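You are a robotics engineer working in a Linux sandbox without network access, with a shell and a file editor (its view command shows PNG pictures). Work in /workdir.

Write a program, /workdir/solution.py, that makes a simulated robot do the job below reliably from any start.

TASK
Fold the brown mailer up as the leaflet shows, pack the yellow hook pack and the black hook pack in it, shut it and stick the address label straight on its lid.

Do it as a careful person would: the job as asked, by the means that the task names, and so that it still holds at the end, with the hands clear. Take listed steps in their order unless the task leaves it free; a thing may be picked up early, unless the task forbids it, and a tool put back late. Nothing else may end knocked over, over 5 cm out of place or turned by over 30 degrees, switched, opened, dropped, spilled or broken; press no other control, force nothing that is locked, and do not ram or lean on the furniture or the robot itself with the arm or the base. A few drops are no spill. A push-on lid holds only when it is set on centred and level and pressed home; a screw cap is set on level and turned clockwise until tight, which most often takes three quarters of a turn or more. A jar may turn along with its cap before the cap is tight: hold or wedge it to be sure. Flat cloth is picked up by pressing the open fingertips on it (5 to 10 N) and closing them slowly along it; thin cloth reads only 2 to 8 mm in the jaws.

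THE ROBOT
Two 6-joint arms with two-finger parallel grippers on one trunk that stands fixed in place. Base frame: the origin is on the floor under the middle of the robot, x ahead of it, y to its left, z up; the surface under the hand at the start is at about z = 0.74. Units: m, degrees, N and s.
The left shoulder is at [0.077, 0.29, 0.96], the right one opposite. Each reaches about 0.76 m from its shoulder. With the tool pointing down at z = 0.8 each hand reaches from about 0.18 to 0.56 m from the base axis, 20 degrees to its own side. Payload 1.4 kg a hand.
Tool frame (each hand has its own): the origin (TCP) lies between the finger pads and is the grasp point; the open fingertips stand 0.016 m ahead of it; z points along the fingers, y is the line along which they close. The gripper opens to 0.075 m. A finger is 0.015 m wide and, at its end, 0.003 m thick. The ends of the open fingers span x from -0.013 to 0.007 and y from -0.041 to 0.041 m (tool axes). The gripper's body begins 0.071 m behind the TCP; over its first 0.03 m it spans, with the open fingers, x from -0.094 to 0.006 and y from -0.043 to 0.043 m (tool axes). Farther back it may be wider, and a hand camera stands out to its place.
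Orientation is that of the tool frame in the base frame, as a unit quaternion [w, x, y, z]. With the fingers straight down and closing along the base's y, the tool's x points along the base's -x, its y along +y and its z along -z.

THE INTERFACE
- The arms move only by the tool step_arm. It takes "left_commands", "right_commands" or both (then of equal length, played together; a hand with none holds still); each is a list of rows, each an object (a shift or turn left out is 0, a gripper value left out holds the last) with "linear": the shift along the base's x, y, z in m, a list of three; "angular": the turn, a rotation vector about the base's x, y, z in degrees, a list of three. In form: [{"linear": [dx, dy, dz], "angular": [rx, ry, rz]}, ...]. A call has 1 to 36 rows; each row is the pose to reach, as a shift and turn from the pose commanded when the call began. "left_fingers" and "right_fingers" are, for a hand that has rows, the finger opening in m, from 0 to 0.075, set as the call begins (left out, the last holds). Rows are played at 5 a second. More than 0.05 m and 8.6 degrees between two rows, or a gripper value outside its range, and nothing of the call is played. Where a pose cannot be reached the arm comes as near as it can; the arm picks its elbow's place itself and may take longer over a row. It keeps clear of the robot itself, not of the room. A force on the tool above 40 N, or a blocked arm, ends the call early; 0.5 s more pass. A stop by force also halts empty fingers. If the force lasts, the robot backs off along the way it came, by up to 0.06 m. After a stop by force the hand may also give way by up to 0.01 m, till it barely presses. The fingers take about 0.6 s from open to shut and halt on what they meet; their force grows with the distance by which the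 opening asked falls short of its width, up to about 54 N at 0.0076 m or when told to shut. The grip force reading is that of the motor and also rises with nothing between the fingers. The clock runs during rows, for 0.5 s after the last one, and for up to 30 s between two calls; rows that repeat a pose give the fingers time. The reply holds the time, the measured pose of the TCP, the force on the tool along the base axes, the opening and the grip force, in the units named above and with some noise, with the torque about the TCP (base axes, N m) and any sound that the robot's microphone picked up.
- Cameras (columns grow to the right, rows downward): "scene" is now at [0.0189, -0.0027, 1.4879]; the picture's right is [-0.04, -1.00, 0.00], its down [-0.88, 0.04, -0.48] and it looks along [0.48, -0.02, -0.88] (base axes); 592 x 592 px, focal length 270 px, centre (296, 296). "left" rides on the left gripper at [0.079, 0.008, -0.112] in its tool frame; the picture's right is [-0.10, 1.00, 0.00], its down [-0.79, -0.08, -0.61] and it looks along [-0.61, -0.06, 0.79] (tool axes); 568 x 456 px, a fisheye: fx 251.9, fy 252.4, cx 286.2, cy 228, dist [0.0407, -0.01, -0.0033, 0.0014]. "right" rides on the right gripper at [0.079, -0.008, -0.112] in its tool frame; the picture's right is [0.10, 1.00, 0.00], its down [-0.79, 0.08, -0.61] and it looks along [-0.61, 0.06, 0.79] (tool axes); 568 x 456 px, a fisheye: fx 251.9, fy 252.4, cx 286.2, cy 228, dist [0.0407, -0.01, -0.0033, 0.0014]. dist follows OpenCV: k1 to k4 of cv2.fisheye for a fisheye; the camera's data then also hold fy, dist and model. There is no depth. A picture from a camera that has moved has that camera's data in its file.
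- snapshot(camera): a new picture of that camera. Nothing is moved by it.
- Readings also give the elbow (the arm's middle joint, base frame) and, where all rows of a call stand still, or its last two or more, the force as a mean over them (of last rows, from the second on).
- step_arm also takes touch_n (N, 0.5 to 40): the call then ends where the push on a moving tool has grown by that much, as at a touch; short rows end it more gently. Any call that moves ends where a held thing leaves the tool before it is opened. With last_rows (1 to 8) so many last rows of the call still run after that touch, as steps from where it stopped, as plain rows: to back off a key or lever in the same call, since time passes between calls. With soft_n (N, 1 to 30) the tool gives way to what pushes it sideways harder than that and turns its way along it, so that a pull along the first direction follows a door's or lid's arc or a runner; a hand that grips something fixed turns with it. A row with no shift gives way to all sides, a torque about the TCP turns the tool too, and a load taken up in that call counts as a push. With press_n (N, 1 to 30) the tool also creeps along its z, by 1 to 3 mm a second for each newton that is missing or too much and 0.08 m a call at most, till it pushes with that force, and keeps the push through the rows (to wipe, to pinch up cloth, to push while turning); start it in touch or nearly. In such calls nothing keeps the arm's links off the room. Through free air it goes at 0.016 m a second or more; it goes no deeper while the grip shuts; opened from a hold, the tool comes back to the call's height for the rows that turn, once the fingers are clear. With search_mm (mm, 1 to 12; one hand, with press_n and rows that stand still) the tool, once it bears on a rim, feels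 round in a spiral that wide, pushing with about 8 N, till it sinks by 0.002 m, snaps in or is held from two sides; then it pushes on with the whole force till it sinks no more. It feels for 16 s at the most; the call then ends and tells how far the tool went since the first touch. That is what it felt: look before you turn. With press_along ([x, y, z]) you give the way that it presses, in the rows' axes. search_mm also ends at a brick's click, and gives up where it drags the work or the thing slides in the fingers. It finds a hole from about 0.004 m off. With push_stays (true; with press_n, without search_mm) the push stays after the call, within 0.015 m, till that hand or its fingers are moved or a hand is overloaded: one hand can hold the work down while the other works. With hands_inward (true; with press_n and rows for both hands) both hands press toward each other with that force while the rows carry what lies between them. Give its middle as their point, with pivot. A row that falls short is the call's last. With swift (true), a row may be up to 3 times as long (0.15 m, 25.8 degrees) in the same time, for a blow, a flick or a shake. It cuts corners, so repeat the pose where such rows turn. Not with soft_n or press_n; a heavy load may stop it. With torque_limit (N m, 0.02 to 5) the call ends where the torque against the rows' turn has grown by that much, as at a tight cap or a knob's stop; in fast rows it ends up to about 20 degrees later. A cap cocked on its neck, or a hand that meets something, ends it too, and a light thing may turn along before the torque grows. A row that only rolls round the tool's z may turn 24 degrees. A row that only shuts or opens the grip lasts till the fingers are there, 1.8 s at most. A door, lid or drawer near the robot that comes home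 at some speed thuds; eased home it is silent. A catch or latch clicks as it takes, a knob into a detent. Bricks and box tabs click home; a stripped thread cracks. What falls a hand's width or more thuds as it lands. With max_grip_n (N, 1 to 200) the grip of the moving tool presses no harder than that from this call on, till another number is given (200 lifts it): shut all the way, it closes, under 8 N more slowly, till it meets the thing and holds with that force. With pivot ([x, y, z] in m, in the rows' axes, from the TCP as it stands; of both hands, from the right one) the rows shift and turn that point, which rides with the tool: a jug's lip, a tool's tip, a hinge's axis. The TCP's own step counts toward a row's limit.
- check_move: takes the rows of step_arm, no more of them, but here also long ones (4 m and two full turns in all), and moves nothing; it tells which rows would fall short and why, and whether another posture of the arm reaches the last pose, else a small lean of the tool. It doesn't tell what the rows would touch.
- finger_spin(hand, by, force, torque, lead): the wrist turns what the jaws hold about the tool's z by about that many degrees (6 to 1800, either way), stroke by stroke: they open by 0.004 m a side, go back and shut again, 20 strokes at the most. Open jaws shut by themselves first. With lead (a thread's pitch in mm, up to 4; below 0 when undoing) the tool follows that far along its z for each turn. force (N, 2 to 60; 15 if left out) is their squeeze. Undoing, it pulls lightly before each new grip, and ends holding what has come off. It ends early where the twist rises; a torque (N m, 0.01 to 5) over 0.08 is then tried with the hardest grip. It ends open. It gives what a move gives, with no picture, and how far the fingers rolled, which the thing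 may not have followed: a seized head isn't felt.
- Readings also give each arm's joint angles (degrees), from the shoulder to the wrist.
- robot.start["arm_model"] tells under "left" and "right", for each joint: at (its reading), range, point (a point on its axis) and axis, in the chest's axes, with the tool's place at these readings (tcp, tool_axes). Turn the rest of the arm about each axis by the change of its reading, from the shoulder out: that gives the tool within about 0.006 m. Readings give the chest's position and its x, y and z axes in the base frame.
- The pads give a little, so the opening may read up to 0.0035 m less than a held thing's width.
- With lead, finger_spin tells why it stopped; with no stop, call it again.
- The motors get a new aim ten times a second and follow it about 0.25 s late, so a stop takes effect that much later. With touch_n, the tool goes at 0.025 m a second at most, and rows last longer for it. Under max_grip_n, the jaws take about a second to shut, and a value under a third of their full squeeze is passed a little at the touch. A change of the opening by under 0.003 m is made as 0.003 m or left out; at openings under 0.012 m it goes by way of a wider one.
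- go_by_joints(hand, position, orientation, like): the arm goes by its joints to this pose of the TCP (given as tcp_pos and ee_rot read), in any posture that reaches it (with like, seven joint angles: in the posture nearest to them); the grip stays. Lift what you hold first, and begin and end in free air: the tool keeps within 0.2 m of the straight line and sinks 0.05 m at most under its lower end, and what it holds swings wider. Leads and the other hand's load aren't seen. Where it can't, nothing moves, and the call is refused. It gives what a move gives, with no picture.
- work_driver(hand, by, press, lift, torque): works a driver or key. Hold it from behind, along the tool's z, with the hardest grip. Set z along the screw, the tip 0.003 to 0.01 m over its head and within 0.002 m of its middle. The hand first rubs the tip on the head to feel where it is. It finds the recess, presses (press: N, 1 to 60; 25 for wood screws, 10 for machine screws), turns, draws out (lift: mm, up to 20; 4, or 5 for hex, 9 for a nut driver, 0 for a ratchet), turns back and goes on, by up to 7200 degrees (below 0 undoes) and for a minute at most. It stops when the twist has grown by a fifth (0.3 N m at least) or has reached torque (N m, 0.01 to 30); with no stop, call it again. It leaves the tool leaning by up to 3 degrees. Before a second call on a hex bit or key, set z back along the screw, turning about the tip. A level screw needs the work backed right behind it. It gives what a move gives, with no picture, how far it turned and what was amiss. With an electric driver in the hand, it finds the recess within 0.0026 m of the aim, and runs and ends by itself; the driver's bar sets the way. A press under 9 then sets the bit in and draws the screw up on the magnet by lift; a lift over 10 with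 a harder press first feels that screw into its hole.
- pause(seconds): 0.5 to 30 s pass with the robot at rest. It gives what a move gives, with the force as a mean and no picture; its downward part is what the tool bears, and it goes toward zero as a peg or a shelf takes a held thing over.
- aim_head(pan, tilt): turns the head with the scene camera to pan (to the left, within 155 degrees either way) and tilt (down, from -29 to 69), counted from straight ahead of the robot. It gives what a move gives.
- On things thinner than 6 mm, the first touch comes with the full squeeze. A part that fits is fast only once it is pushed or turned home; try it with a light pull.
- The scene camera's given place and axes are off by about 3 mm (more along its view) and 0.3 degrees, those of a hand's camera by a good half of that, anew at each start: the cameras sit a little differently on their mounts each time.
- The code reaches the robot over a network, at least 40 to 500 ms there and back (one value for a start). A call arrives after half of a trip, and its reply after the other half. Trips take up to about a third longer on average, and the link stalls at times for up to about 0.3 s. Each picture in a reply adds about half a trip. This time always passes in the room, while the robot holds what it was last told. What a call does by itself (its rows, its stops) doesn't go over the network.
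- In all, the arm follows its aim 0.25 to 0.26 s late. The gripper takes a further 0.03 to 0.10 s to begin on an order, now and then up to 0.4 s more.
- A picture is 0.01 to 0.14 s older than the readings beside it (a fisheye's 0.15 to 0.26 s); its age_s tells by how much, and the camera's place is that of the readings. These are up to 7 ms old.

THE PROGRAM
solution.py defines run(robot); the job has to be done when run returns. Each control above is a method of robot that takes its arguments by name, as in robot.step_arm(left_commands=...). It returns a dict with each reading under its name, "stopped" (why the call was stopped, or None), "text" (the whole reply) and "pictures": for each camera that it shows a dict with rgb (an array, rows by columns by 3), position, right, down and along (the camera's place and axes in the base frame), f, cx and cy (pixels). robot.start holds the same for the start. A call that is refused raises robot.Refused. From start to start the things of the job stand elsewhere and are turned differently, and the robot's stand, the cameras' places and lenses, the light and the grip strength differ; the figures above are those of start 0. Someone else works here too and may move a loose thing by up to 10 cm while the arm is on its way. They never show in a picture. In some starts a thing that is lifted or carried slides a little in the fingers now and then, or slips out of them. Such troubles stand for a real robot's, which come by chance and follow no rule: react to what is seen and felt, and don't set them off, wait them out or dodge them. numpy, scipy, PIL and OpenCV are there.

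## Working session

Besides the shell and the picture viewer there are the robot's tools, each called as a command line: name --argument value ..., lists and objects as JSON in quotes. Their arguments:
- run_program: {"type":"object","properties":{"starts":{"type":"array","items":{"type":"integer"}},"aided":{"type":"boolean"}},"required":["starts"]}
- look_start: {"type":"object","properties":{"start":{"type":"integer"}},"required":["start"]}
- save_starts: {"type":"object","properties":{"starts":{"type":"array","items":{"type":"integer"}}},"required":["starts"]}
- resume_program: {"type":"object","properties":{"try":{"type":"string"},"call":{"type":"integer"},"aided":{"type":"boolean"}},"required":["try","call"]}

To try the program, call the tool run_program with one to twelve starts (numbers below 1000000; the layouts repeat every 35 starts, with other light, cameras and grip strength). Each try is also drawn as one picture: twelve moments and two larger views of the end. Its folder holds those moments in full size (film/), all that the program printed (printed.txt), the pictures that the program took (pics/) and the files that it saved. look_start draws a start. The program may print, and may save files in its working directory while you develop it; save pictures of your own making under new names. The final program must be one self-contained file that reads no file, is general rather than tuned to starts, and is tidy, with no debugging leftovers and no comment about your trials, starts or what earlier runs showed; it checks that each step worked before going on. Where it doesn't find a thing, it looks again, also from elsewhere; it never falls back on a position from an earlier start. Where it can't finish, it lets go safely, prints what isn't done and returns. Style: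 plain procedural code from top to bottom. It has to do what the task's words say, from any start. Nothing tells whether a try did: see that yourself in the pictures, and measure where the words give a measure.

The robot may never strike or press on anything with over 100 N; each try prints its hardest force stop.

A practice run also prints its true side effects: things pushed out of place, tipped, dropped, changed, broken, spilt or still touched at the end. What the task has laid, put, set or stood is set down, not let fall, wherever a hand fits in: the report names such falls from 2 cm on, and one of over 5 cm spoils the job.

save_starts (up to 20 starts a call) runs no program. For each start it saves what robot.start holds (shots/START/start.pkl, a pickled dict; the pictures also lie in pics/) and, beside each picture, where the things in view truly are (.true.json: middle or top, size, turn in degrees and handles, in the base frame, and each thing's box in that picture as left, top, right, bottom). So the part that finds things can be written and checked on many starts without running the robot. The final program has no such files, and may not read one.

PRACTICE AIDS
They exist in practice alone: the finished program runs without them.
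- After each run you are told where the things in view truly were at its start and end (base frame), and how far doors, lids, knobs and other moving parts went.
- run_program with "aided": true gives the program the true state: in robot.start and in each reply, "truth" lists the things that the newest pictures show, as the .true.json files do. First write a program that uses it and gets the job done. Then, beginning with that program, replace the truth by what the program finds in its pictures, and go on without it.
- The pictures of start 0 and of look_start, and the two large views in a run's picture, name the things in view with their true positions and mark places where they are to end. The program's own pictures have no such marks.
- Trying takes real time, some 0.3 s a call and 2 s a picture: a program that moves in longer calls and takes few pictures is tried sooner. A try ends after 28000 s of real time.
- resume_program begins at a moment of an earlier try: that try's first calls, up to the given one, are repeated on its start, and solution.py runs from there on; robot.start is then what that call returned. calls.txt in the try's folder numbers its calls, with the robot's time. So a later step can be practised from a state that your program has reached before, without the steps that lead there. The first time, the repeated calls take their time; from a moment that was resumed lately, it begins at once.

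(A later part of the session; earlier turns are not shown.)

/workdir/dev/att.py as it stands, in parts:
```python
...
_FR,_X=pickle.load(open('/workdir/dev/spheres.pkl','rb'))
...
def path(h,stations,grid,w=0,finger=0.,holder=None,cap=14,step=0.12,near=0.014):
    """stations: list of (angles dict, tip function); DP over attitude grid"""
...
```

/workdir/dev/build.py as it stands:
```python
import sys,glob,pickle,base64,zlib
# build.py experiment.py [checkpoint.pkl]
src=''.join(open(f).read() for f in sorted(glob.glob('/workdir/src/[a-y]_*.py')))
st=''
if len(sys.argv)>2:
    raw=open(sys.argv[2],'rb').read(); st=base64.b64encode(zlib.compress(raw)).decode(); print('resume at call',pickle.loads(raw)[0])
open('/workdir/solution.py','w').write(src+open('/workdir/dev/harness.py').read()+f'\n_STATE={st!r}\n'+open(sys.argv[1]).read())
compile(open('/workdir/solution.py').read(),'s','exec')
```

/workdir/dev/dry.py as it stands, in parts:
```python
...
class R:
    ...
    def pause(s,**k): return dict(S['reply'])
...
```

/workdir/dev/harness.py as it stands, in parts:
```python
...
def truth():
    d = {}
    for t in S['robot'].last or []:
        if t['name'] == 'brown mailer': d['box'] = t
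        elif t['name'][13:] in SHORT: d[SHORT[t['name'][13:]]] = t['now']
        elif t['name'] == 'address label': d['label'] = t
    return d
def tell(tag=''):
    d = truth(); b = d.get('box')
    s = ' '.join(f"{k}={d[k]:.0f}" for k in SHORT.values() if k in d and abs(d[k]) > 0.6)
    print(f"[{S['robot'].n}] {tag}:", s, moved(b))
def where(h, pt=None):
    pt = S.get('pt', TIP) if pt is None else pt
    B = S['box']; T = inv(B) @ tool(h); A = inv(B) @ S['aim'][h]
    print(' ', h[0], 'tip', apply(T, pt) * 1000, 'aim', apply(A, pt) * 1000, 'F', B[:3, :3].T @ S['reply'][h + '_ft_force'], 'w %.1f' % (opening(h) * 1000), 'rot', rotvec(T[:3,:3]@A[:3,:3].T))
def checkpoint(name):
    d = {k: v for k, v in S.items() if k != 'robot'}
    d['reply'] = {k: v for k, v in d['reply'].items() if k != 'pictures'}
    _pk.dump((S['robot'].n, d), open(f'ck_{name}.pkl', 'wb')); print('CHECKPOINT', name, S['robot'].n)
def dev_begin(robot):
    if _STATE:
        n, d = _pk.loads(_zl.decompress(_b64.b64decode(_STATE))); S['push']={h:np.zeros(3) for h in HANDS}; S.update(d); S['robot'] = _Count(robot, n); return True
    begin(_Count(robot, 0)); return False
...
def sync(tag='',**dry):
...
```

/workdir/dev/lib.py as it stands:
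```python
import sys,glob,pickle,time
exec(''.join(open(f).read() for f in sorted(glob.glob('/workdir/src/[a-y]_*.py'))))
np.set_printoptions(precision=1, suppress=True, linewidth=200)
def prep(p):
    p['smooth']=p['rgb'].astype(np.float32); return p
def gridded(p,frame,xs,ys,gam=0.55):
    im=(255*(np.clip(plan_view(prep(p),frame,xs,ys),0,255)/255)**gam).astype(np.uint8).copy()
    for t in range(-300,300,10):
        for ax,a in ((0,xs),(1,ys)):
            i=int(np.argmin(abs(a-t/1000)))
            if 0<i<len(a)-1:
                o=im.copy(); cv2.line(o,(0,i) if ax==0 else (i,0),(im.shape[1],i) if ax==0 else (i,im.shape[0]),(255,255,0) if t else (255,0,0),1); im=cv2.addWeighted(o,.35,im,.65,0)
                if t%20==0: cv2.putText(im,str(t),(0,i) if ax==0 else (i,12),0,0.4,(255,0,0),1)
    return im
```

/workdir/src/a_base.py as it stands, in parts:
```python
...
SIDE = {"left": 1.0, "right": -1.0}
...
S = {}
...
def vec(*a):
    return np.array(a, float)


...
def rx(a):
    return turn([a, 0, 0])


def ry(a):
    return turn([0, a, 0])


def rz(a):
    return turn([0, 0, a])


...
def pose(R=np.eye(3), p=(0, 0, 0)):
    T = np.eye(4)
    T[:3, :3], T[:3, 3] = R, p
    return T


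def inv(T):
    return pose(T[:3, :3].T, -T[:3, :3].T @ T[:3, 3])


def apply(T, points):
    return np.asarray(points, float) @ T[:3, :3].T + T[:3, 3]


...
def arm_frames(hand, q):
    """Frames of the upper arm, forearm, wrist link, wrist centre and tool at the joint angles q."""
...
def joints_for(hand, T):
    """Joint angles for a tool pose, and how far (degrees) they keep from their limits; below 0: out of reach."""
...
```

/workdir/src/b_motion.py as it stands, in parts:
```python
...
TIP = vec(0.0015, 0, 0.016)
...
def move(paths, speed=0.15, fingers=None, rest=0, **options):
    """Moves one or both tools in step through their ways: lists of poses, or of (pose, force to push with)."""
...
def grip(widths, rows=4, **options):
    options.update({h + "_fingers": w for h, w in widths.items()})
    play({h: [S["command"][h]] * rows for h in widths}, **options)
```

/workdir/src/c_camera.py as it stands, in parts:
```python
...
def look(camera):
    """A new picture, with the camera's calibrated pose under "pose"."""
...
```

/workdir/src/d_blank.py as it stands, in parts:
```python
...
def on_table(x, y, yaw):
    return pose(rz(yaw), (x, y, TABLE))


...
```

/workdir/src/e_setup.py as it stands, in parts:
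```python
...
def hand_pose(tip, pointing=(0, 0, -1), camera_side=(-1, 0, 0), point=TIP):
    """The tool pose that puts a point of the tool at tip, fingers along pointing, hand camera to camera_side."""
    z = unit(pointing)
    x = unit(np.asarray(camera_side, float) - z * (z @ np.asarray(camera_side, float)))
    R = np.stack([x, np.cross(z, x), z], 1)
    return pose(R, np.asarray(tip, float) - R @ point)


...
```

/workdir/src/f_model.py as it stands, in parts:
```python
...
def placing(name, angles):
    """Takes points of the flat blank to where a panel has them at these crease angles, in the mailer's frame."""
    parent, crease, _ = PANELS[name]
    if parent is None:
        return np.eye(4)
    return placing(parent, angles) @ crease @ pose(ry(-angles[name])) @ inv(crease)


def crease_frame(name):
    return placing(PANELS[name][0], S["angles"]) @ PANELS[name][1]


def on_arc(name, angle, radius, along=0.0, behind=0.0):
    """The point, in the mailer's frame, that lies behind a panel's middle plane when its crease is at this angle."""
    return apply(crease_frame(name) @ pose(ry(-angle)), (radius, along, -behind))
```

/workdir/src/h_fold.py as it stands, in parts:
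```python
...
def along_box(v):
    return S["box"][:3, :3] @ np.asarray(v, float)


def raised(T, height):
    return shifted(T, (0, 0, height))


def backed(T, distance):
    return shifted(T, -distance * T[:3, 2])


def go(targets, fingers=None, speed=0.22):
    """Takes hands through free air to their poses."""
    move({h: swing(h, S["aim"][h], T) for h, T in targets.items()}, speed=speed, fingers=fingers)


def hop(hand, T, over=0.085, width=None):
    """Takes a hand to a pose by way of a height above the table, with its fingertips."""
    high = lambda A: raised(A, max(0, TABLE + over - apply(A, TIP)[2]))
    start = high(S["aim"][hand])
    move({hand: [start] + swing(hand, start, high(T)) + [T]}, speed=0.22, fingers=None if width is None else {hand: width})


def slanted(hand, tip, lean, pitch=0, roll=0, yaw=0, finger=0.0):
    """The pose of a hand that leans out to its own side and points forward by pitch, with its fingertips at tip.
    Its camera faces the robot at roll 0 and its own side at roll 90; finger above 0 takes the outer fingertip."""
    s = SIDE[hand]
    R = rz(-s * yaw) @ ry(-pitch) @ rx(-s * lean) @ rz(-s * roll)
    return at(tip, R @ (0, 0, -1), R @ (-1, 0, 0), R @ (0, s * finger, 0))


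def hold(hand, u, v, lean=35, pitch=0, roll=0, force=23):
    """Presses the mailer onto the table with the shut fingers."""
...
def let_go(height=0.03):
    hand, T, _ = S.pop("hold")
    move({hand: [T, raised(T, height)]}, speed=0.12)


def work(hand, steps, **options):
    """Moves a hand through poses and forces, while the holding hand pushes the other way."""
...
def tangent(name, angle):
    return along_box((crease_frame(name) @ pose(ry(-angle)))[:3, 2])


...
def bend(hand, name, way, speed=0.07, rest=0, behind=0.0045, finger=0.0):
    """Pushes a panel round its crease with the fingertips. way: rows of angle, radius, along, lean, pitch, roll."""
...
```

View /workdir/runs/005_start0/pics/015_right.png

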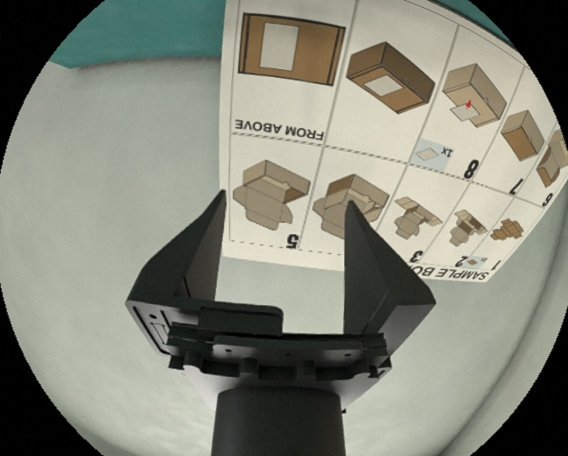

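```bash
cd /workdir && cat > dev/x10.py <<'EOF'
def run(robot):
    dev_begin(robot); robot=S['robot']
    hand,holder='left','right'; s=SIDE[hand]
    el=lambda a:np.sign(a)*min(abs(a),8+0.37*abs(a))
    def fork(th,r,beta,delta,lag,w,v=0.066,behind=0.0015):
        C=crease_frame('back')@pose(ry(-th)); R=rz(s*beta)@rx(-s*delta)@ry(lag)
        T=hand_pose((0,0,0),R@(0,-s,0),R@(-1,0,0))[:3,:3]
        S['pt']=pt=vec(0.007,-np.sign(T[2,1])*w/2,0.016)
        return S['box']@C@pose(T,vec(r,s*v,-behind)-T@pt)
    fstep=lambda th,r,*a:(fork(th,r,*a),0.004*max(0,min(th-70,el(th)))/r*tangent('back',th))
    def see(tag):
        for c in ('scene',holder,hand):
            look(c)
            if 'B' in truth(): break
        tell(tag)
    hold(holder,-0.03,-s*0.125,40); see('start'); sync(B=77)
    w=0.05
    go({hand:backed(fork(65,0.078,-15,0,10,w),0.06)},{hand:w}); work(hand,[fork(65,0.078,-15,0,10,w)])
    def over(): 
        work(hand,[fstep(90,0.078,-15,0,25,0.05),fstep(105,0.078,-17,8,27,0.05),fstep(120,0.078,-20,15,30,0.05)],speed=0.1,fingers={hand:0.05})
        work(hand,[fstep(135,0.078,-28,18,25,0.035),fstep(148,0.078,-35,20,20,0.035)],speed=0.07,fingers={hand:0.035},rest=2); where(hand)
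    def back(to):
        work(hand,[fork(135,0.078,-28,18,25,0.035),fork(120,0.078,-20,15,25,0.035)],speed=0.1)
        work(hand,[fork(95,0.078,-15,0,15,w),fork(to,0.078,-15,0,10,w)],speed=0.07,fingers={hand:w})
    over(); see('148'); robot.pause(seconds=30); see('148 30s'); back(68); see('back'); robot.pause(seconds=10); see('10 s')
    work(hand,[fork(42,0.078,-15,0,-10,w)],speed=0.07,rest=2); see('pushed back'); work(hand,[fork(62,0.078,-15,0,5,w)],speed=0.07,rest=2); see('free')
    work(hand,[fstep(93,0.078,-15,0,25,w)],speed=0.07,rest=2); see('pushed fwd'); work(hand,[fork(66,0.078,-15,0,5,w)],speed=0.07,rest=2); see('free')
    over(); let_go(0.06)
    T=slanted(holder,on_arc('back',148,0.05,-s*0.05,0.002),35,10,90)
    hop(holder,raised(T,0.02),over=0.1); move({holder:[T,(T,20*tangent('back',155))]},speed=0.05,rest=3); where(holder,TIP); see('pressed'); robot.pause(seconds=10)
    move({holder:[T,raised(T,0.04)]}); hold(holder,-0.03,-s*0.125,40); back(72); see('back')
EOF
python3 dev/build.py dev/x10.py runs/040_start0/ck_b.pkl && python3 dev/dry.py
```

```text
resume at call 98
dry ok
```

resume_program --try "040_start0" --call 98 --aided true

```text
start 0: the program ran to its end; ended at 317 s after 42 calls; force stops 0; side effects: sample box left dust is still touched; sample box right side is still touched; picture: runs/044_start0/film.png
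truly, at the start (base frame, m): brown mailer middle [0.391, 0.018, 0.741], turned -100.0 degrees; hook pack middle [0.32, 0.259, 0.749], turned -74.0 degrees; brown mailer inside top [0.395, 0.017, 0.743], turned -100.0 degrees; hook pack middle [0.467, 0.33, 0.749], turned 12.0 degrees; address label middle [0.5, -0.372, 0.815], turned -109.0 degrees; brown mailer right front ear middle [0.287, -0.075, 0.741], turned to -0.0 degrees (shut 90.0, open 0.0); brown mailer right outer wall middle [0.37, -0.099, 0.741], turned to -0.0 degrees (shut 90.0, open 0.0); brown mailer right wall top middle [0.364, -0.133, 0.741], turned to 0.0 degrees (shut 90.0, open 0.0); brown mailer right inner wall middle [0.358, -0.165, 0.741], turned to 0.0 degrees (shut 90.0, open 0.0); brown mailer front wall middle [0.306, 0.033, 0.741], turned to 0.0 degrees (shut 90.0, open 0.0); brown mailer right back ear middle [0.456, -0.106, 0.741], turned to 0.0 degrees (shut 90.0, open 0.0); brown mailer left front ear middle [0.327, 0.141, 0.741], turned to -0.0 degrees (shut 90.0, open 0.0); brown mailer back wall middle [0.477, 0.002, 0.741], turned to -0.0 degrees (shut 90.0, open 0.0); brown mailer left outer wall middle [0.413, 0.135, 0.741], turned to -0.0 degrees (shut 90.0, open 0.0); brown mailer left wall top middle [0.419, 0.168, 0.741], turned to 0.0 degrees (shut 90.0, open 0.0); brown mailer left inner wall middle [0.425, 0.201, 0.741], turned to 0.0 degrees (shut 90.0, open 0.0)
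truly, at the end (base frame, m): brown mailer middle [0.36, -0.017, 0.742], turned -86.0 degrees; hook pack middle [0.32, 0.259, 0.749], turned -74.0 degrees; brown mailer inside top [0.364, -0.017, 0.743], turned -86.0 degrees; hook pack middle [0.467, 0.33, 0.749], turned 12.0 degrees; address label middle [0.5, -0.372, 0.815], turned -109.0 degrees; brown mailer right outer wall middle [0.368, -0.136, 0.741], turned to -0.0 degrees (shut 90.0, open 0.0); brown mailer left lid wing middle [0.423, 0.086, 0.857], turned to 9.1 degrees (shut 90.0, open 0.0); brown mailer right wall top middle [0.371, -0.17, 0.742], turned to 1.1 degrees (shut 90.0, open 0.0); brown mailer right front ear middle [0.303, -0.13, 0.771], turned to 21.1 degrees (shut 90.0, open 0.0); brown mailer right inner wall middle [0.373, -0.203, 0.743], turned to 1.1 degrees (shut 90.0, open 0.0); brown mailer left back ear middle [0.429, 0.091, 0.769], turned to -41.0 degrees (shut 90.0, open 0.0); brown mailer right back ear middle [0.442, -0.116, 0.769], turned to -41.0 degrees (shut 90.0, open 0.0); brown mailer lid middle [0.433, -0.013, 0.856], turned to -7.3 degrees (shut 90.0, open 0.0); brown mailer back wall middle [0.419, -0.013, 0.772], turned to 85.3 degrees (shut 90.0, open 0.0); brown mailer left outer wall middle [0.353, 0.101, 0.742], turned to 0.5 degrees (shut 90.0, open 0.0); brown mailer tuck flap middle [0.45, -0.011, 0.936], turned to 0.0 degrees (shut 90.0, open 0.0)
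truly, parts that move: brown mailer right front ear turns from 90 (shut) to 0 (open) degrees: -0 at the start, -0 to 48.7 on the way, 21.1 at the end; brown mailer right outer wall turns from 90 (shut) to 0 (open) degrees: -0 at the start, -3.7 to 4.1 on the way, -0 at the end; brown mailer right wall top turns from 90 (shut) to 0 (open) degrees: 0 at the start, 0 to 3.1 on the way, 1.1 at the end; brown mailer right inner wall turns from 90 (shut) to 0 (open) degrees: 0 at the start, 0 to 1.2 on the way, 1.1 at the end; brown mailer front wall turns from 90 (shut) to 0 (open) degrees: 0 at the start, 0 to 104.3 on the way, 57.8 at the end; brown mailer right back ear turns from 90 (shut) to 0 (open) degrees: 0 at the start, -75 to 0 on the way, -41 at the end; brown mailer left front ear turns from 90 (shut) to 0 (open) degrees: -0 at the start, -0 to 0.1 on the way, 0.1 at the end; brown mailer back wall turns from 90 (shut) to 0 (open) degrees: -0 at the start, -0.1 to 161.5 on the way, 85.3 at the end
[103] start: F=59 rfe=21 lbe=-1 rbe=-1 rt=1 ri=1 lw=9 | box [0.377, -0.006, 0.742] 5.0 t0
[103] : F=59 rfe=21 lbe=-1 rbe=-1 rt=1 ri=1 lw=9 
  l tip [-5.8 66.7 53.5] aim [-8.9 66.  44.1] F [ 0.8 11.7  8.4] w 33.9 rot [-1.3 -2.7 -1.8]
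[110] 148: Lid=4 rfe=21 lbe=-9 rbe=-10 rt=1 ri=1 lw=4 | box [0.376, -0.006, 0.742] 5.0 t0
[114] 148 30s: Lid=2 rfe=21 lbe=-16 rbe=-16 rt=1 ri=1 lw=4 | box [0.376, -0.007, 0.741] 6.0 t0
[117] back: B=82 T=1 rfe=21 lbe=-4 rbe=-4 rt=1 ri=1 lw=10 | box [0.376, -0.007, 0.742] 6.0 t0
[119] 10 s: B=82 T=1 rfe=21 lbe=-4 rbe=-4 rt=1 ri=1 lw=10 
[121] pushed back: B=64 T=1 rfe=21 lbe=-4 rbe=-4 rt=1 ri=1 lw=10 
[123] free: B=63 T=1 rfe=21 lbe=-4 rbe=-4 rt=1 ri=1 lw=10 
[125] pushed fwd: B=96 rfe=21 lbe=-4 rbe=-4 rt=1 ri=1 lw=10 
[127] free: B=82 T=1 rfe=21 lbe=-4 rbe=-4 rt=1 ri=1 lw=10 
  l tip [-8.4 62.6 55.1] aim [-8.9 66.  44.1] F [ 1.9 10.1  9.2] w 34.5 rot [-1.9 -2.6 -2.3]
  r tip [ 23.  -44.3  36.3] aim [ 15.2 -50.   29.7] F [11.   1.6 19.2] w 0.0 rot [ 0.3 -2.8  0.8]
[133] pressed: F=58 B=148 Lid=-6 rfe=21 lbe=-27 rbe=-27 lo=1 lw=5 rw=-37 | box [0.366, -0.015, 0.741] 5.0 t0
[140] back: B=86 Lid=-7 rfe=21 lbe=-41 rbe=-41 rt=1 ri=1 lw=9 | box [0.36, -0.017, 0.742] 4.0 t0
```

```bash
cd /workdir && cat > dev/x11.py <<'EOF'
def run(robot):
    dev_begin(robot); robot=S['robot']; S['angles']['back']=83
    hand,holder='left','right'; s=SIDE[hand]
    def fork(th,r,beta,delta,lag,w,v=0.066,behind=0.0015):
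        C=crease_frame('back')@pose(ry(-th)); R=rz(s*beta)@rx(-s*delta)@ry(lag)
        T=hand_pose((0,0,0),R@(0,-s,0),R@(-1,0,0))[:3,:3]
        S['pt']=pt=vec(0.007,-np.sign(T[2,1])*w/2,0.016)
        return S['box']@C@pose(T,vec(r,s*v,-behind)-T@pt)
    G=lambda a:slanted(holder,on_arc('front',a,0.032,s*0.055),35,90-a,90)
    a=S['angles']['front']
    hop(holder,backed(G(a),0.05),width=0.035,over=0.1); move({holder:G(a)},speed=0.1); grip({holder:0})
    move({holder:[(G(70),(0,0,-3)),(G(88),(0,0,-5)),(G(88),(0,0,-8))]},speed=0.08); S['hold']=holder,G(88),8; S['pt']=TIP; where(holder); sync('front',F=88); S['angles']['back']=87
    n=hand+' back ear'; al=-s*0.073; r=0.042
    hop(hand,slanted(hand,on_arc(n,-10,0.07,al,0.012),55,10,0),width=0)
    work(hand,[slanted(hand,on_arc(n,-10,r,al,0.012),55,10,0)])
    way=[(0,r,al,55,12,0),(30,r,al,55,30,-15),(60,r,al,38,42,-20),(90,r,al,35,44,-20),(115,r,al,33,42,20),(135,r,al,30,28,75),(158,r,al,35,24,90)]
    bend(hand,n,way[:5]); where(hand); tell(115); S['angles']['back']=80
    bend(hand,n,way[4:],rest=4); where(hand); tell(158)
    work(hand,[S['aim'][hand],slanted(hand,on_arc(n,120,0.055,al+s*-0.02,0.005),35,30,90),slanted(hand,(-0.01,s*0.09,0.085),40,20,90)]); sync('rel',lbe=88)
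    n=hand+' front ear'; al=s*0.1; a=S['angles'][n]-12
    way=[(a,0.04,al,50,15,90),(75,0.04,al,50,15,90),(100,0.04,al,50,0,90),(125,0.04,al,45,-10,90),(152,0.04,al,40,-10,90)]
    hop(hand,slanted(hand,on_arc(n,a,0.04,al,0.0045),50,15,90))
    bend(hand,n,way,rest=4); where(hand); tell(152)
    work(hand,[slanted(hand,on_arc(n,110,0.045,al,0.005),45,0,90),slanted(hand,(-0.01,s*0.1,0.09),45,10,90)]); sync('rel',lfe=88,B=72)
    w=0.05
    go({hand:backed(fork(58,0.078,-15,0,10,w),0.075)},{hand:w}); work(hand,[fork(58,0.078,-15,0,10,w)])
    work(hand,[fork(95,0.078,-15,0,25,w)],rest=3); tell('fwd'); work(hand,[fork(72,0.078,-15,0,10,w)]); work(hand,[backed(S['aim'][hand],0.08)]); look('scene'); sync('repushed',B=82)
    checkpoint('c')
    _,G,force=S['hold']
    A=dict(S['angles'])
    def P(a,t,i,r,u,b=0.004):
        return apply(placing(hand+' inner',{**A,hand+' outer':a,hand+' top':t,hand+' inner':i}),(u,s*(0.1561+r),0.0015-b))
    def N(a,t,i): return along_box(rx(s*(a+t+i))[:,2])
    under=lambda v:slanted(hand,(-0.03,s*v,0.007),50,35,-20)
    hop(hand,raised(under(0.235),0.01),width=0)
    E=S['box']@pose(p=(0,-s*0.088,0)); up=E@pose(rx(s*11))@inv(E)@G
    move({holder:[(G,(0,0,-2)),up]},speed=0.08,rest=1); tell('tilted')
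    move({hand:[under(0.235),under(0.19)]},speed=0.1)
    move({holder:[G,(G,(0,0,-force))]},speed=0.08); tell('down')
    st=lambda a,t,i,r,u,f,*att,finger=0:(slanted(hand,P(a,t,i,r,u),*att,finger=finger),f*N(a,t,i))
    work(hand,[st(15,2,2,0.038,-0.028,0.2,55,35,-20),st(35,8,6,0.038,-0.025,0.4,60,30,-10),st(50,11,9,0.04,-0.02,0.5,62,25,0)],speed=0.08); where(hand); tell(50)
    w=0.06
    work(hand,[st(60,14,11,0.04,-0.015,0.6,62,25,0,finger=-w/2),st(75,18,14,0.04,-0.015,0.6,62,25,0,finger=-w/2),st(90,22,18,0.04,-0.015,0.8,60,25,0,finger=-w/2)],speed=0.08,fingers={hand:w}); where(hand); tell(90)
    work(hand,[st(90,35,30,0.04,-0.015,1,45,25,0,finger=-w/2),st(90,48,42,0.04,-0.015,1.2,34,25,0,finger=-w/2)],speed=0.06,rest=1); where(hand); tell('flat'); look(hand)
    w=0.046
    work(hand,[st(90,65,60,0.035,-0.015,1.5,21,25,0,finger=-w/2)],speed=0.05,fingers={hand:w},rest=1); where(hand); tell(125); look(hand)
    w=0.026
    work(hand,[st(90,80,78,0.035,-0.015,0.5,6,25,0,finger=-w/2)],speed=0.05,fingers={hand:w},rest=1); where(hand); tell(158); look(hand)
    work(hand,[slanted(hand,(-0.015,s*0.085,0.025),0,25,0)],speed=0.05,fingers={hand:0},rest=4); where(hand); tell('pinch'); look(hand)
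    grip({hand:0.04},3); tell('open')
    work(hand,[backed(S['aim'][hand],0.08)]); sync('rel'); look(hand); look('scene')
    checkpoint('d')
EOF
python3 dev/build.py dev/x11.py runs/040_start0/ck_b.pkl && python3 dev/dry.py
```

```text
resume at call 98
dry ok  gap {'left back ear': 0}: HOLD f+/right front ear 3, HOLD f-/right front ear 3
  gap {'left back ear': 102}: f+/left wing 1, HOLD f+/right front ear 3, HOLD f-/right front ear 3, f-/left wing 4
  gap {'left back ear': 115}: HOLD f+/right front ear 3, HOLD f-/right front ear 3, body/left wing 4
  gap {'left back ear': 115}: HOLD f+/right front ear 3, HOLD f-/right front ear 3
```

resume_program --try "040_start0" --call 98 --aided true

```text
start 0: the program ran to its end; ended at 276 s after 36 calls; force stops 0; side effects: sample box front is still touched; picture: runs/045_start0/film.png
truly, at the start (base frame, m): brown mailer middle [0.391, 0.018, 0.741], turned -100.0 degrees; hook pack middle [0.32, 0.259, 0.749], turned -74.0 degrees; brown mailer inside top [0.395, 0.017, 0.743], turned -100.0 degrees; hook pack middle [0.467, 0.33, 0.749], turned 12.0 degrees; address label middle [0.5, -0.372, 0.815], turned -109.0 degrees; brown mailer right front ear middle [0.287, -0.075, 0.741], turned to -0.0 degrees (shut 90.0, open 0.0); brown mailer right outer wall middle [0.37, -0.099, 0.741], turned to -0.0 degrees (shut 90.0, open 0.0); brown mailer right wall top middle [0.364, -0.133, 0.741], turned to 0.0 degrees (shut 90.0, open 0.0); brown mailer right inner wall middle [0.358, -0.165, 0.741], turned to 0.0 degrees (shut 90.0, open 0.0); brown mailer front wall middle [0.306, 0.033, 0.741], turned to 0.0 degrees (shut 90.0, open 0.0); brown mailer right back ear middle [0.456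, -0.106, 0.741], turned to 0.0 degrees (shut 90.0, open 0.0); brown mailer left front ear middle [0.327, 0.141, 0.741], turned to -0.0 degrees (shut 90.0, open 0.0); brown mailer back wall middle [0.477, 0.002, 0.741], turned to -0.0 degrees (shut 90.0, open 0.0); brown mailer left outer wall middle [0.413, 0.135, 0.741], turned to -0.0 degrees (shut 90.0, open 0.0); brown mailer left wall top middle [0.419, 0.168, 0.741], turned to 0.0 degrees (shut 90.0, open 0.0); brown mailer left inner wall middle [0.425, 0.201, 0.741], turned to 0.0 degrees (shut 90.0, open 0.0)
truly, at the end (base frame, m): brown mailer middle [0.391, 0.001, 0.742], turned -86.0 degrees; hook pack middle [0.32, 0.259, 0.749], turned -74.0 degrees; brown mailer inside top [0.395, 0.001, 0.743], turned -86.0 degrees; hook pack middle [0.467, 0.33, 0.749], turned 12.0 degrees; brown mailer right front ear middle [0.349, -0.11, 0.771], turned to 21.1 degrees (shut 90.0, open 0.0); brown mailer front wall middle [0.332, -0.003, 0.772], turned to 84.9 degrees (shut 90.0, open 0.0); brown mailer left front ear middle [0.351, 0.086, 0.773], turned to 83.5 degrees (shut 90.0, open 0.0); brown mailer right outer wall middle [0.4, -0.118, 0.742], turned to 0.8 degrees (shut 90.0, open 0.0); brown mailer right wall top middle [0.402, -0.151, 0.743], turned to 1.2 degrees (shut 90.0, open 0.0); brown mailer right back ear middle [0.461, -0.104, 0.77], turned to -1.0 degrees (shut 90.0, open 0.0); brown mailer left back ear middle [0.422, 0.091, 0.774], turned to 84.0 degrees (shut 90.0, open 0.0); brown mailer back wall middle [0.453, 0.005, 0.772], turned to 80.4 degrees (shut 90.0, open 0.0); brown mailer left outer wall middle [0.383, 0.12, 0.742], turned to 0.5 degrees (shut 90.0, open 0.0); brown mailer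 right inner wall middle [0.404, -0.185, 0.744], turned to 1.3 degrees (shut 90.0, open 0.0); brown mailer left lid wing middle [0.455, 0.105, 0.857], turned to 11.7 degrees (shut 90.0, open 0.0); brown mailer left wall top middle [0.38, 0.153, 0.742], turned to 1.0 degrees (shut 90.0, open 0.0)
truly, parts that move: brown mailer right front ear turns from 90 (shut) to 0 (open) degrees: -0 at the start, -0 to 21.1 on the way, 21.1 at the end; brown mailer right outer wall turns from 90 (shut) to 0 (open) degrees: -0 at the start, -0 to 2.4 on the way, 0.8 at the end; brown mailer right wall top turns from 90 (shut) to 0 (open) degrees: 0 at the start, 0 to 7 on the way, 1.2 at the end; brown mailer right inner wall turns from 90 (shut) to 0 (open) degrees: 0 at the start, 0 to 6 on the way, 1.3 at the end; brown mailer front wall turns from 90 (shut) to 0 (open) degrees: 0 at the start, 0 to 87.7 on the way, 84.9 at the end; brown mailer right back ear turns from 90 (shut) to 0 (open) degrees: 0 at the start, -1.1 to 0 on the way, -1 at the end; brown mailer left front ear turns from 90 (shut) to 0 (open) degrees: -0 at the start, -0 to 157.5 on the way, 83.5 at the end; brown mailer back wall turns from 90 (shut) to 0 (open) degrees: -0 at the start, -0 to 92.4 on the way, 80.4 at the end
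 l tip [42.8 47.8 22.6] aim [39.8 47.7 21.2] F [-2.3  0.8  1.6] w 0.0 rot [-0.4 -0.7  0.2]
[106] 158: F=87 B=72 Lid=1 rfe=21 lbe=157 rt=1 lw=9 | box [0.378, -0.004, 0.741] 5.0 t0
[107] rel: F=87 rfe=21 lbe=84 rbe=-1 rt=1 lw=9 
  l tip [-39.6  50.7  45.4] aim [-36.2  51.8  46.2] F [0.7 1.1 0. ] w 0.0 rot [-0.4  0.8 -0.1]
[109] 152: F=87 B=72 lfe=158 rfe=21 lbe=84 rbe=-1 rt=1 | box [0.379, -0.004, 0.741] 5.0 t0
[110] rel: F=87 lfe=84 rfe=21 lbe=84 rbe=-1 rt=1 lw=9 
[113] fwd: F=88 B=92 Lid=1 lfe=84 rfe=21 lbe=84 rt=1 lw=12 | box [0.379, -0.005, 0.742] 4.0 t1
[116] repushed: F=87 B=83 rfe=21 lbe=84 rbe=-1 rt=1 lw=12 | box [0.379, -0.005, 0.741] 4.0 t0
CHECKPOINT c 116
  ! 117 the left forearm leant on something, up to 13 N | stopped in row 18 (left hand): the arm was blocked; the commanded pose is now the measured one
[118] tilted: F=78 B=82 lfe=84 rfe=21 rbe=-1 lo=-1 ro=2 rt=7 ri=6 | box [0.404, 0.022, 0.782] 6.0 t16
  ! 119 the left forearm leant on something, up to 26 N | stopped in row 4 (left hand): the arm was blocked; the commanded pose is now the measured one
  ! 120 the left forearm leant on something, up to 4 N
[120] down: F=84 B=81 lfe=84 rfe=21 rbe=-1 lt=1 li=1 ro=1 rt=1 ri=1 | box [0.393, 0.002, 0.743] 5.0 t1
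  l tip [-18.5 149.4  93.9] aim [-20.  148.2  90.5] F [ 0.5 -0.5 -4.1] w 0.0 rot [-0.5 -0.1  0.7]
[121] 50: F=85 lfe=84 rfe=21 lbe=84 rbe=-1 lt=1 li=1 ro=1 rt=1 lw=12 | box [0.392, 0.002, 0.742] 5.0 t0
  l tip [-15.9  65.1 101.3] aim [-15.   63.  102.1] F [-1.4  2.5  2.7] w 60.0 rot [0.1 0.2 0.7]
[122] 90: F=85 lfe=84 rfe=21 lbe=84 rbe=-1 lt=1 li=1 ro=1 rt=1 lw=12 | box [0.392, 0.002, 0.742] 4.0 t0
  l tip [-18.3  49.3  68.4] aim [-15.   43.1  71.2] F [ 0.1 -1.  -2.5] w 60.0 rot [1.3 0.6 0.5]
[123] flat: F=85 B=80 lfe=84 rfe=21 lbe=84 lt=1 li=1 ro=1 rt=1 lw=12 
  l tip [-21.1  65.6  39.5] aim [-15.   51.1  48.7] F [-0.9  2.   0.7] w 46.1 rot [2.7 1.2 0.8]
[125] 125: F=85 lfe=84 rfe=21 lbe=84 rbe=-1 lt=1 li=1 ro=1 rt=1 lw=12 
  l tip [-16.4  71.4  31.4] aim [-15.   64.7  32.8] F [ 0.5  2.4 -0.6] w 26.1 rot [ 1.2 -0.3  0.2]
[127] 158: F=85 B=80 lfe=84 rfe=21 lbe=84 lt=1 li=1 ro=1 rt=1 lw=12 
  l tip [-15.4  91.4  28.6] aim [-15.  85.  25.] F [-1.8  4.1  4.6] w 2.0 rot [ 1.  -0.5  0.3]
[129] pinch: F=85 B=80 lfe=91 rfe=21 lbe=84 lt=1 li=1 ro=1 rt=1 lw=12 | box [0.391, 0.001, 0.742] 4.0 t0
[131] open: F=85 B=80 lfe=84 rfe=21 lbe=84 lt=1 li=1 ro=1 rt=1 lw=12 
[132] rel: F=85 B=80 lfe=84 rfe=21 lbe=84 rbe=-1 ro=1 rt=1 ri=1 lw=12 
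CHECKPOINT d 134
```

```bash
cd /workdir && sed -n 112,122p runs/045_start0/calls.txt | cut -c1-300; ls runs/045_start0/film; cat dev/col2.py | head -40
```

```text
112 244.7 s step_arm
113 246.8 s step_arm
114 248.0 s step_arm
115 249.3 s step_arm
116 249.5 s snapshot
117 254.1 s step_arm
118 255.8 s step_arm
119 257.2 s step_arm
120 258.9 s step_arm
121 261.5 s step_arm
122 263.8 s step_arm
00_206s.png
01_207s.png
02_207s.png
03_220s.png
04_233s.png
05_247s.png
06_247s.png
07_250s.png
08_264s.png
09_276s.png
10_276s.png
11_276s.png
exec(open('/workdir/dev/lib.py').read())
import re
from scipy.optimize import minimize
d=pickle.load(open('runs/020_start0/col.pkl','rb'))+[(x[1],x[4],x[5]) for x in pickle.load(open('runs/014_start0/col.pkl','rb'))]
F=lambda h,T:np.array(arm_frames(h,joints_for(h,T)[0]))
A=[];Bq=[]
for Lr,Ts,txt in d:
    m=re.search(r'\(row (\d+): the arm would meet the other arm; short by ([\d.]+)',txt)
    if m:
        i=int(m.group(1))-3
        if i<2: continue
        A.append(F('left',Lr));Bq.append(F('right',between(Ts[i-1],Ts[i],0.5)))
A,Bq=np.array(A),np.array(Bq); print(len(A))
x0=np.array([[1,245,25,60,35],[1,245,-25,60,35],[1,190,0,60,35],[1,130,0,55,35],[2,0,0,0,40],[2,30,0,-35,35],[2,68,12,-86,25],[2,68,-12,-86,25],[2,68,12,-62,25],[2,68,-12,-62,25],[2,30,0,-74,33],[3,0,0,0,33],[3,-20,0,0,25],[4,-44,0,-125,32],[4,-85,30,-80,14],[4,-85,-30,-80,14],[4,-5,30,-80,14],[4,-5,-30,-80,14],[4,-44,0,-85,20],[4,79,0,-112,20],[4,-80,0,-80,14]],float); fr=x0[:,0].astype(int); x0=x0[:,1:]
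def f(x,ret=False):
    x=x.reshape(-1,4); c=x[:,:3]; cr=c*[1,-1,1]
    P=np.einsum('nkij,kj->nki',A[:,fr,:3,:3],c)+A[:,fr][...,:3,3]*1000
    Q=np.einsum('nkij,kj->nki',Bq[:,fr,:3,:3],cr if MIR else c)+Bq[:,fr][...,:3,3]*1000
    D=P[:,:,None]-Q[:,None]; n=np.linalg.norm(D,axis=-1); g=n-x[:,3,None]-x[None,:,3]
    gm=g.min((1,2)); w=np.exp(-(g-gm[:,None,None])/TAU); w/=w.sum((1,2),keepdims=True)
    if ret: return gm,w.sum((0,1))+w.sum((0,2))
    L=np.sum(np.log1p((gm/4)**2)); dl=(2*gm/(16+gm**2))[:,None,None]*w
    U=D/n[...,None]*dl[...,None]
    G=np.zeros_like(x); G[:,:3]=np.einsum('nkij,nki->kj',A[:,fr,:3,:3],U.sum(2))-np.einsum('nkij,nki->kj',Bq[:,fr,:3,:3],U.sum(1))*([1,-1,1] if MIR else 1)
    G[:,3]=-dl.sum((0,1))-dl.sum((0,2)); return L,G
for MIR in(0,):
  x=x0.copy(); m=0*x; v=0*x
  for it in range(900):
    TAU=4*(1-it/900)+0.3; L,G=f(x); m=.9*m+.1*G; v=.99*v+.01*G*G; x-=0.5*(1-it/950)*m/(np.sqrt(v)+1e-6)
  gm,w=f(x,True); print(MIR,L,np.percentile(gm,[0,2,10,50,90,98,100])); print(np.c_[fr,x,w].round().astype(int).tolist())
pickle.dump((fr,x),open('dev/spheres.pkl','wb'))
```

View /workdir/runs/045_start0/film.png

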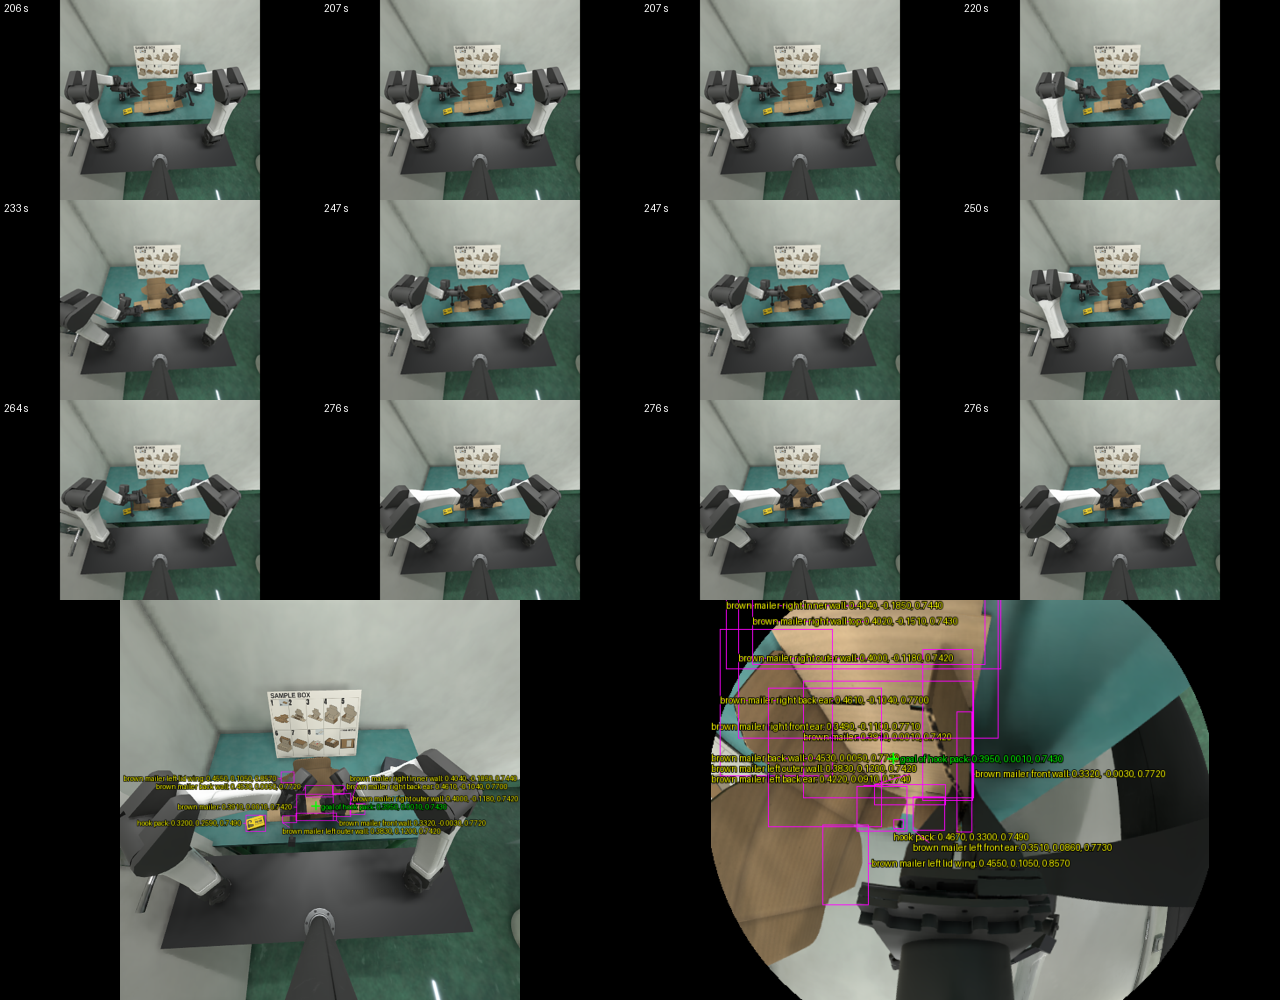

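```bash
cd /workdir && cat > /tmp/a.py <<'EOF'
import sys; sys.path.insert(0,'/workdir/dev')
from att import *
import att
S['box']=on_table(0.379,-0.005,4)
def info(h,T):
    q,m=joints_for(h,T); fr=arm_frames(h,q)
    Q=np.array([apply(fr[k],c[:3]/1000)*1000 for k,c in zip(att._FR,att._X)])
    i=(Q[:,1]+att._X[:,3]).argmax(); j=(Q[:,2]-att._X[:,3]).argmin()
    print(np.round(q),'m',round(m),'wrist',fr[3][:3,3]*1000,'link',fr[2][:3,3]*1000,'elbow',fr[1][:3,3]*1000,'ymax',(Q[i,1]+att._X[i,3]).round(),att._FR[i],'zmin',(Q[j,2]-att._X[j,3]).round(),Q[j],att._FR[j])
for a in [(50,35,-20),(35,35,0),(30,30,90),(20,45,0)]:
  for z in (0.007,0.05,0.085):
    info('left',slanted('left',(-0.03,0.235,z),*a))
EOF
python3 /tmp/a.py; grep -h "" shots/0/pics/*scene.true.json | head -c 1500
```

```text
[-18.  36. 147. -21.  34.  -0.] m 28 wrist [297.  374.9 857.7] link [274.2 367.7 927.8] elbow [ 225.4  352.3 1174.8] ymax 428.0 2 zmin 758.0 [298.3 311.3 759.5] 4
[-18.  23. 147.  -9.  34.  -0.] m 28 wrist [297.  374.9 900.7] link [274.2 367.7 970.8] elbow [ 178.9  337.5 1202.4] ymax 428.0 2 zmin 801.0 [298.3 311.3 802.5] 4
[-18.  14. 146.   1.  34.  -0.] m 29 wrist [297.  374.9 935.7] link [ 274.2  367.7 1005.8] elbow [ 141.1  325.6 1215.9] ymax 428.0 2 zmin 836.0 [298.3 311.3 837.5] 4
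[ -7.  23. 158. -34.  53.  -4.] m 17 wrist [277.1 328.3 895.4] link [237.2 323.1 957.5] elbow [ 181.3  315.8 1203.4] ymax 378.0 1 zmin 781.0 [298.2 304.2 782.9] 4
[ -7.   8. 157. -18.  53.  -4.] m 18 wrist [277.1 328.3 938.4] link [ 237.2  323.1 1000.5] elbow [ 116.4  307.3 1221.4] ymax 373.0 1 zmin 824.0 [298.2 304.2 825.9] 4
[ -7.  -2. 154.  -5.  53.  -4.] m 21 wrist [277.1 328.3 973.4] link [ 237.2  323.1 1035.5] elbow [  70.8  301.4 1223.8] ymax 373.0 1 zmin 859.0 [298.2 304.2 860.9] 4
[  9.  17. 167. -40.  67. -78.] m 8 wrist [239.  272.7 903.4] link [196.6 279.1 963.8] elbow [ 155.7  285.4 1212.6] ymax 378.0 4 zmin 788.0 [260.9 255.4 796.1] 4
[  9.  -2. 165. -18.  67. -78.] m 10 wrist [239.  272.7 946.4] link [ 196.6  279.1 1006.8] elbow [  69.6  298.5 1223.8] ymax 378.0 4 zmin 831.0 [260.9 255.4 839.1] 4
[  9. -14. 162.  -3.  67. -78.] m 13 wrist [239.  272.7 981.4] link [ 196.6  279.1 1041.8] elbow [  16.4  306.7 1216.1] ymax 378.0 4 zmin 866.0 [260.9 255.4 874.1] 4
[  5.  23. 170. -60.  77.   7.] m 5 wrist [239.6 283.3 900.3] link [185.8 288.3 950.8] elbow [ 182.5  288.6 1203.1] ymax 351.0 1 zmin 770.0 [176.3 264.  780.1] 4
[  5.   1. 169. -37.  77.   7.] m 6 wrist [239.6 283.3 943.3] link [185.8 288.3 993.8] elbow [  83.   297.9 1224. ] ymax 360.0 1 zmin 813.0 [176.3 264.  823.1] 4
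[  5. -14. 165. -19.  77.   7.] m 10 wrist [239.6 283.3 978.3] link [ 185.8  288.3 1028.8] elbow [  18.   303.9 1216.6] ymax 366.0 1 zmin 848.0 [176.3 264.  858.1] 4
{"time_s": 0.0, "things": [{"name": "brown mailer", "centre": [0.391, 0.018, 0.741], "size": [0.176, 0.113, 0.003], "yaw": -100.0, "tilt": 0, "foot_top_z": [0.74, 0.743], "box": [252, 287, 314, 327]}, {"name": "hook pack", "centre": [0.32, 0.259, 0.749], "size": [0.072, 0.048, 0.018], "yaw": -74.0, "tilt": 0, "foot_top_z": [0.74, 0.758], "box": [186, 318, 215, 342]}, {"name": "brown mailer inside", "top": [0.395, 0.017, 0.743], "size": [0.132, 0.086], "yaw": -100.0}, {"name": "hook pack", "centre": [0.467, 0.33, 0.749], "size": [0.072, 0.048, 0.018], "yaw": 12.0, "tilt": 0, "foot_top_z": [0.74, 0.758], "box": [175, 277, 194, 300]}, {"name": "address label", "centre": [0.5, -0.372, 0.815], "size": [0.06, 0.085, 0.0], "yaw": -109.0, "tilt": 0, "foot_top_z": [0.814, 0.816], "box": [398, 247, 420, 272]}, {"name": "brown mailer right front ear", "centre": [0.287, -0.075, 0.741], "handles": [[0.288, -0.095, 0.741]], "moves": "turns", "axis": [-0.98, 0.18, 0.0], "pivot": [0.29, -0.05, 0.741], "now": -0.0, "shut_open": [90.0, 0.0], "box": [307, 328, 327, 346]}, {"name": "brown mailer right outer wall", "centre": [0.37, -0.099, 0.741], "moves": "turns", "axis": [-0.98, 0.18, 0.0], "pivot": [0.375, -0.069, 0.741], "now": -0.0, "shut_open": [90.0, 0.0], "box": [310, 293, 334, 330]}, {"name": "brown mailer right wall top", "centre": [0.364, -0.133, 0.741], "moves": "turns", "axis": [-0.98, 0.18, 0.0], "pivot": [0.364, -0.129, 0.741], "now": 0.0, "shut_open": [90.0, 0.0], "box": [331, 297
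```

```bash
cd /workdir && cat > dev/x12.py <<'EOF'
def run(robot):
    dev_begin(robot); robot=S['robot']
    hand,holder='left','right'; s=SIDE[hand]
    under=lambda v:slanted(hand,(-0.03,s*v,0.007),50,35,-20)
    print(S['reply']['left_joint angles'])
    hop(hand,raised(under(0.235),0.01),width=0)
    print(S['reply']['text']); look('scene'); look('left')
    if not globals().get('DRY'): robot.aim_head(pan=60,tilt=55); look('scene')
EOF
python3 dev/build.py dev/x12.py runs/045_start0/ck_c.pkl && python3 dev/dry.py
```

```text
resume at call 116
dry ok
```

resume_program --try "045_start0" --call 116 --aided true

```text
start 0: the program ran to its end; ended at 257 s after 5 calls; force stops 0; side effects: sample box front is still touched; picture: runs/046_start0/film.png
truly, at the start (base frame, m): brown mailer middle [0.391, 0.018, 0.741], turned -100.0 degrees; hook pack middle [0.32, 0.259, 0.749], turned -74.0 degrees; brown mailer inside top [0.395, 0.017, 0.743], turned -100.0 degrees; hook pack middle [0.467, 0.33, 0.749], turned 12.0 degrees; address label middle [0.5, -0.372, 0.815], turned -109.0 degrees; brown mailer right front ear middle [0.287, -0.075, 0.741], turned to -0.0 degrees (shut 90.0, open 0.0); brown mailer right outer wall middle [0.37, -0.099, 0.741], turned to -0.0 degrees (shut 90.0, open 0.0); brown mailer right wall top middle [0.364, -0.133, 0.741], turned to 0.0 degrees (shut 90.0, open 0.0); brown mailer right inner wall middle [0.358, -0.165, 0.741], turned to 0.0 degrees (shut 90.0, open 0.0); brown mailer front wall middle [0.306, 0.033, 0.741], turned to 0.0 degrees (shut 90.0, open 0.0); brown mailer right back ear middle [0.456, -0.106, 0.741], turned to 0.0 degrees (shut 90.0, open 0.0); brown mailer left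 front ear middle [0.327, 0.141, 0.741], turned to -0.0 degrees (shut 90.0, open 0.0); brown mailer back wall middle [0.477, 0.002, 0.741], turned to -0.0 degrees (shut 90.0, open 0.0); brown mailer left outer wall middle [0.413, 0.135, 0.741], turned to -0.0 degrees (shut 90.0, open 0.0); brown mailer left wall top middle [0.419, 0.168, 0.741], turned to 0.0 degrees (shut 90.0, open 0.0); brown mailer left inner wall middle [0.425, 0.201, 0.741], turned to 0.0 degrees (shut 90.0, open 0.0)
truly, at the end (base frame, m): brown mailer middle [0.381, -0.002, 0.743], turned -85.0 degrees; hook pack middle [0.32, 0.259, 0.749], turned -74.0 degrees; brown mailer inside top [0.385, -0.001, 0.744], turned -85.0 degrees; hook pack middle [0.467, 0.33, 0.749], turned 12.0 degrees; brown mailer right front ear middle [0.341, -0.114, 0.772], turned to 21.1 degrees (shut 90.0, open 0.0); brown mailer front wall middle [0.323, -0.007, 0.773], turned to 86.1 degrees (shut 90.0, open 0.0); brown mailer left inner wall middle [0.366, 0.184, 0.744], turned to 0.1 degrees (shut 90.0, open 0.0); brown mailer right outer wall middle [0.391, -0.12, 0.742], turned to 0.6 degrees (shut 90.0, open 0.0); brown mailer left wall top middle [0.369, 0.151, 0.744], turned to 0.3 degrees (shut 90.0, open 0.0); brown mailer right wall top middle [0.394, -0.154, 0.742], turned to 1.2 degrees (shut 90.0, open 0.0); brown mailer right back ear middle [0.451, -0.106, 0.77], turned to -1.1 degrees (shut 90.0, open 0.0); brown mailer back wall middle [0.442, 0.003, 0.773], turned to 82.1 degrees (shut 90.0, open 0.0); brown mailer left outer wall middle [0.372, 0.117, 0.744], turned to 0.0 degrees (shut 90.0, open 0.0); brown mailer right inner wall middle [0.397, -0.187, 0.743], turned to 1.2 degrees (shut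 90.0, open 0.0); brown mailer left front ear middle [0.341, 0.083, 0.774], turned to 83.5 degrees (shut 90.0, open 0.0); brown mailer right lid wing middle [0.462, -0.096, 0.857], turned to 0.1 degrees (shut 90.0, open 0.0)
truly, parts that move: brown mailer right front ear turns from 90 (shut) to 0 (open) degrees: -0 at the start, -0 to 21.1 on the way, 21.1 at the end; brown mailer right outer wall turns from 90 (shut) to 0 (open) degrees: -0 at the start, -0 to 0.6 on the way, 0.6 at the end; brown mailer right wall top turns from 90 (shut) to 0 (open) degrees: 0 at the start, 0 to 1.2 on the way, 1.2 at the end; brown mailer right inner wall turns from 90 (shut) to 0 (open) degrees: 0 at the start, 0 to 1.2 on the way, 1.2 at the end; brown mailer front wall turns from 90 (shut) to 0 (open) degrees: 0 at the start, 0 to 87.7 on the way, 86.1 at the end; brown mailer right back ear turns from 90 (shut) to 0 (open) degrees: 0 at the start, -1.1 to 0 on the way, -1.1 at the end; brown mailer left front ear turns from 90 (shut) to 0 (open) degrees: -0 at the start, -0 to 157.5 on the way, 83.5 at the end; brown mailer back wall turns from 90 (shut) to 0 (open) degrees: -0 at the start, -0 to 92.4 on the way, 82.1 at the end
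[-1.4, 37.0, 0.0, 105.0, 39.5, 15.1, -72.1]
  ! 117 the left forearm leant on something, up to 22 N | stopped in row 18 (left hand): the arm was blocked; the commanded pose is now the measured one
time: 254.2
left_tcp_pos: [0.3189, 0.2439, 0.7997]
left_ee_rot: [0.28, 0.006, 0.867, -0.412]
left_ft_force: [1.6, -1.3, -1.5]
left_torque: [0.03, -0.03, -0.01]
left_gripper_width: 0.0
left_grasp_force: 40.1
left_joint angles: [-18.6, 19.6, 0.0, 153.5, -17.4, 33.5, -6.3]
left_elbow: [0.163, 0.3351, 1.209]
right_tcp_pos: [0.3234, -0.0674, 0.7899]
right_ee_rot: [-0.226, 0.687, -0.652, -0.228]
right_ft_force: [-1.3, -0.2, 0.1]
right_torque: [0.03, -0.1, 0.02]
right_gripper_width: 0.0023
right_grasp_force: 54.6
right_joint angles: [32.2, 21.7, 0.0, 130.2, 7.0, 58.4, -54.8]
right_elbow: [0.1591, -0.2371, 1.205]
left joints allow a turn about the tool's z of: [120.0, -130.0]
the left forearm leant on something, up to 22 N
chest position: [-0.0001, -0.0001, 0.96]
chest axes: [[1.0, 0.0, 0.0], [0.0, 1.0, 0.0001], [0.0, -0.0001, 1.0]]
head pan, tilt: [-2.3, 61.5]
stops so far: 1
stopped in row 18 (left hand): the arm was blocked; the commanded pose is now the measured one
```

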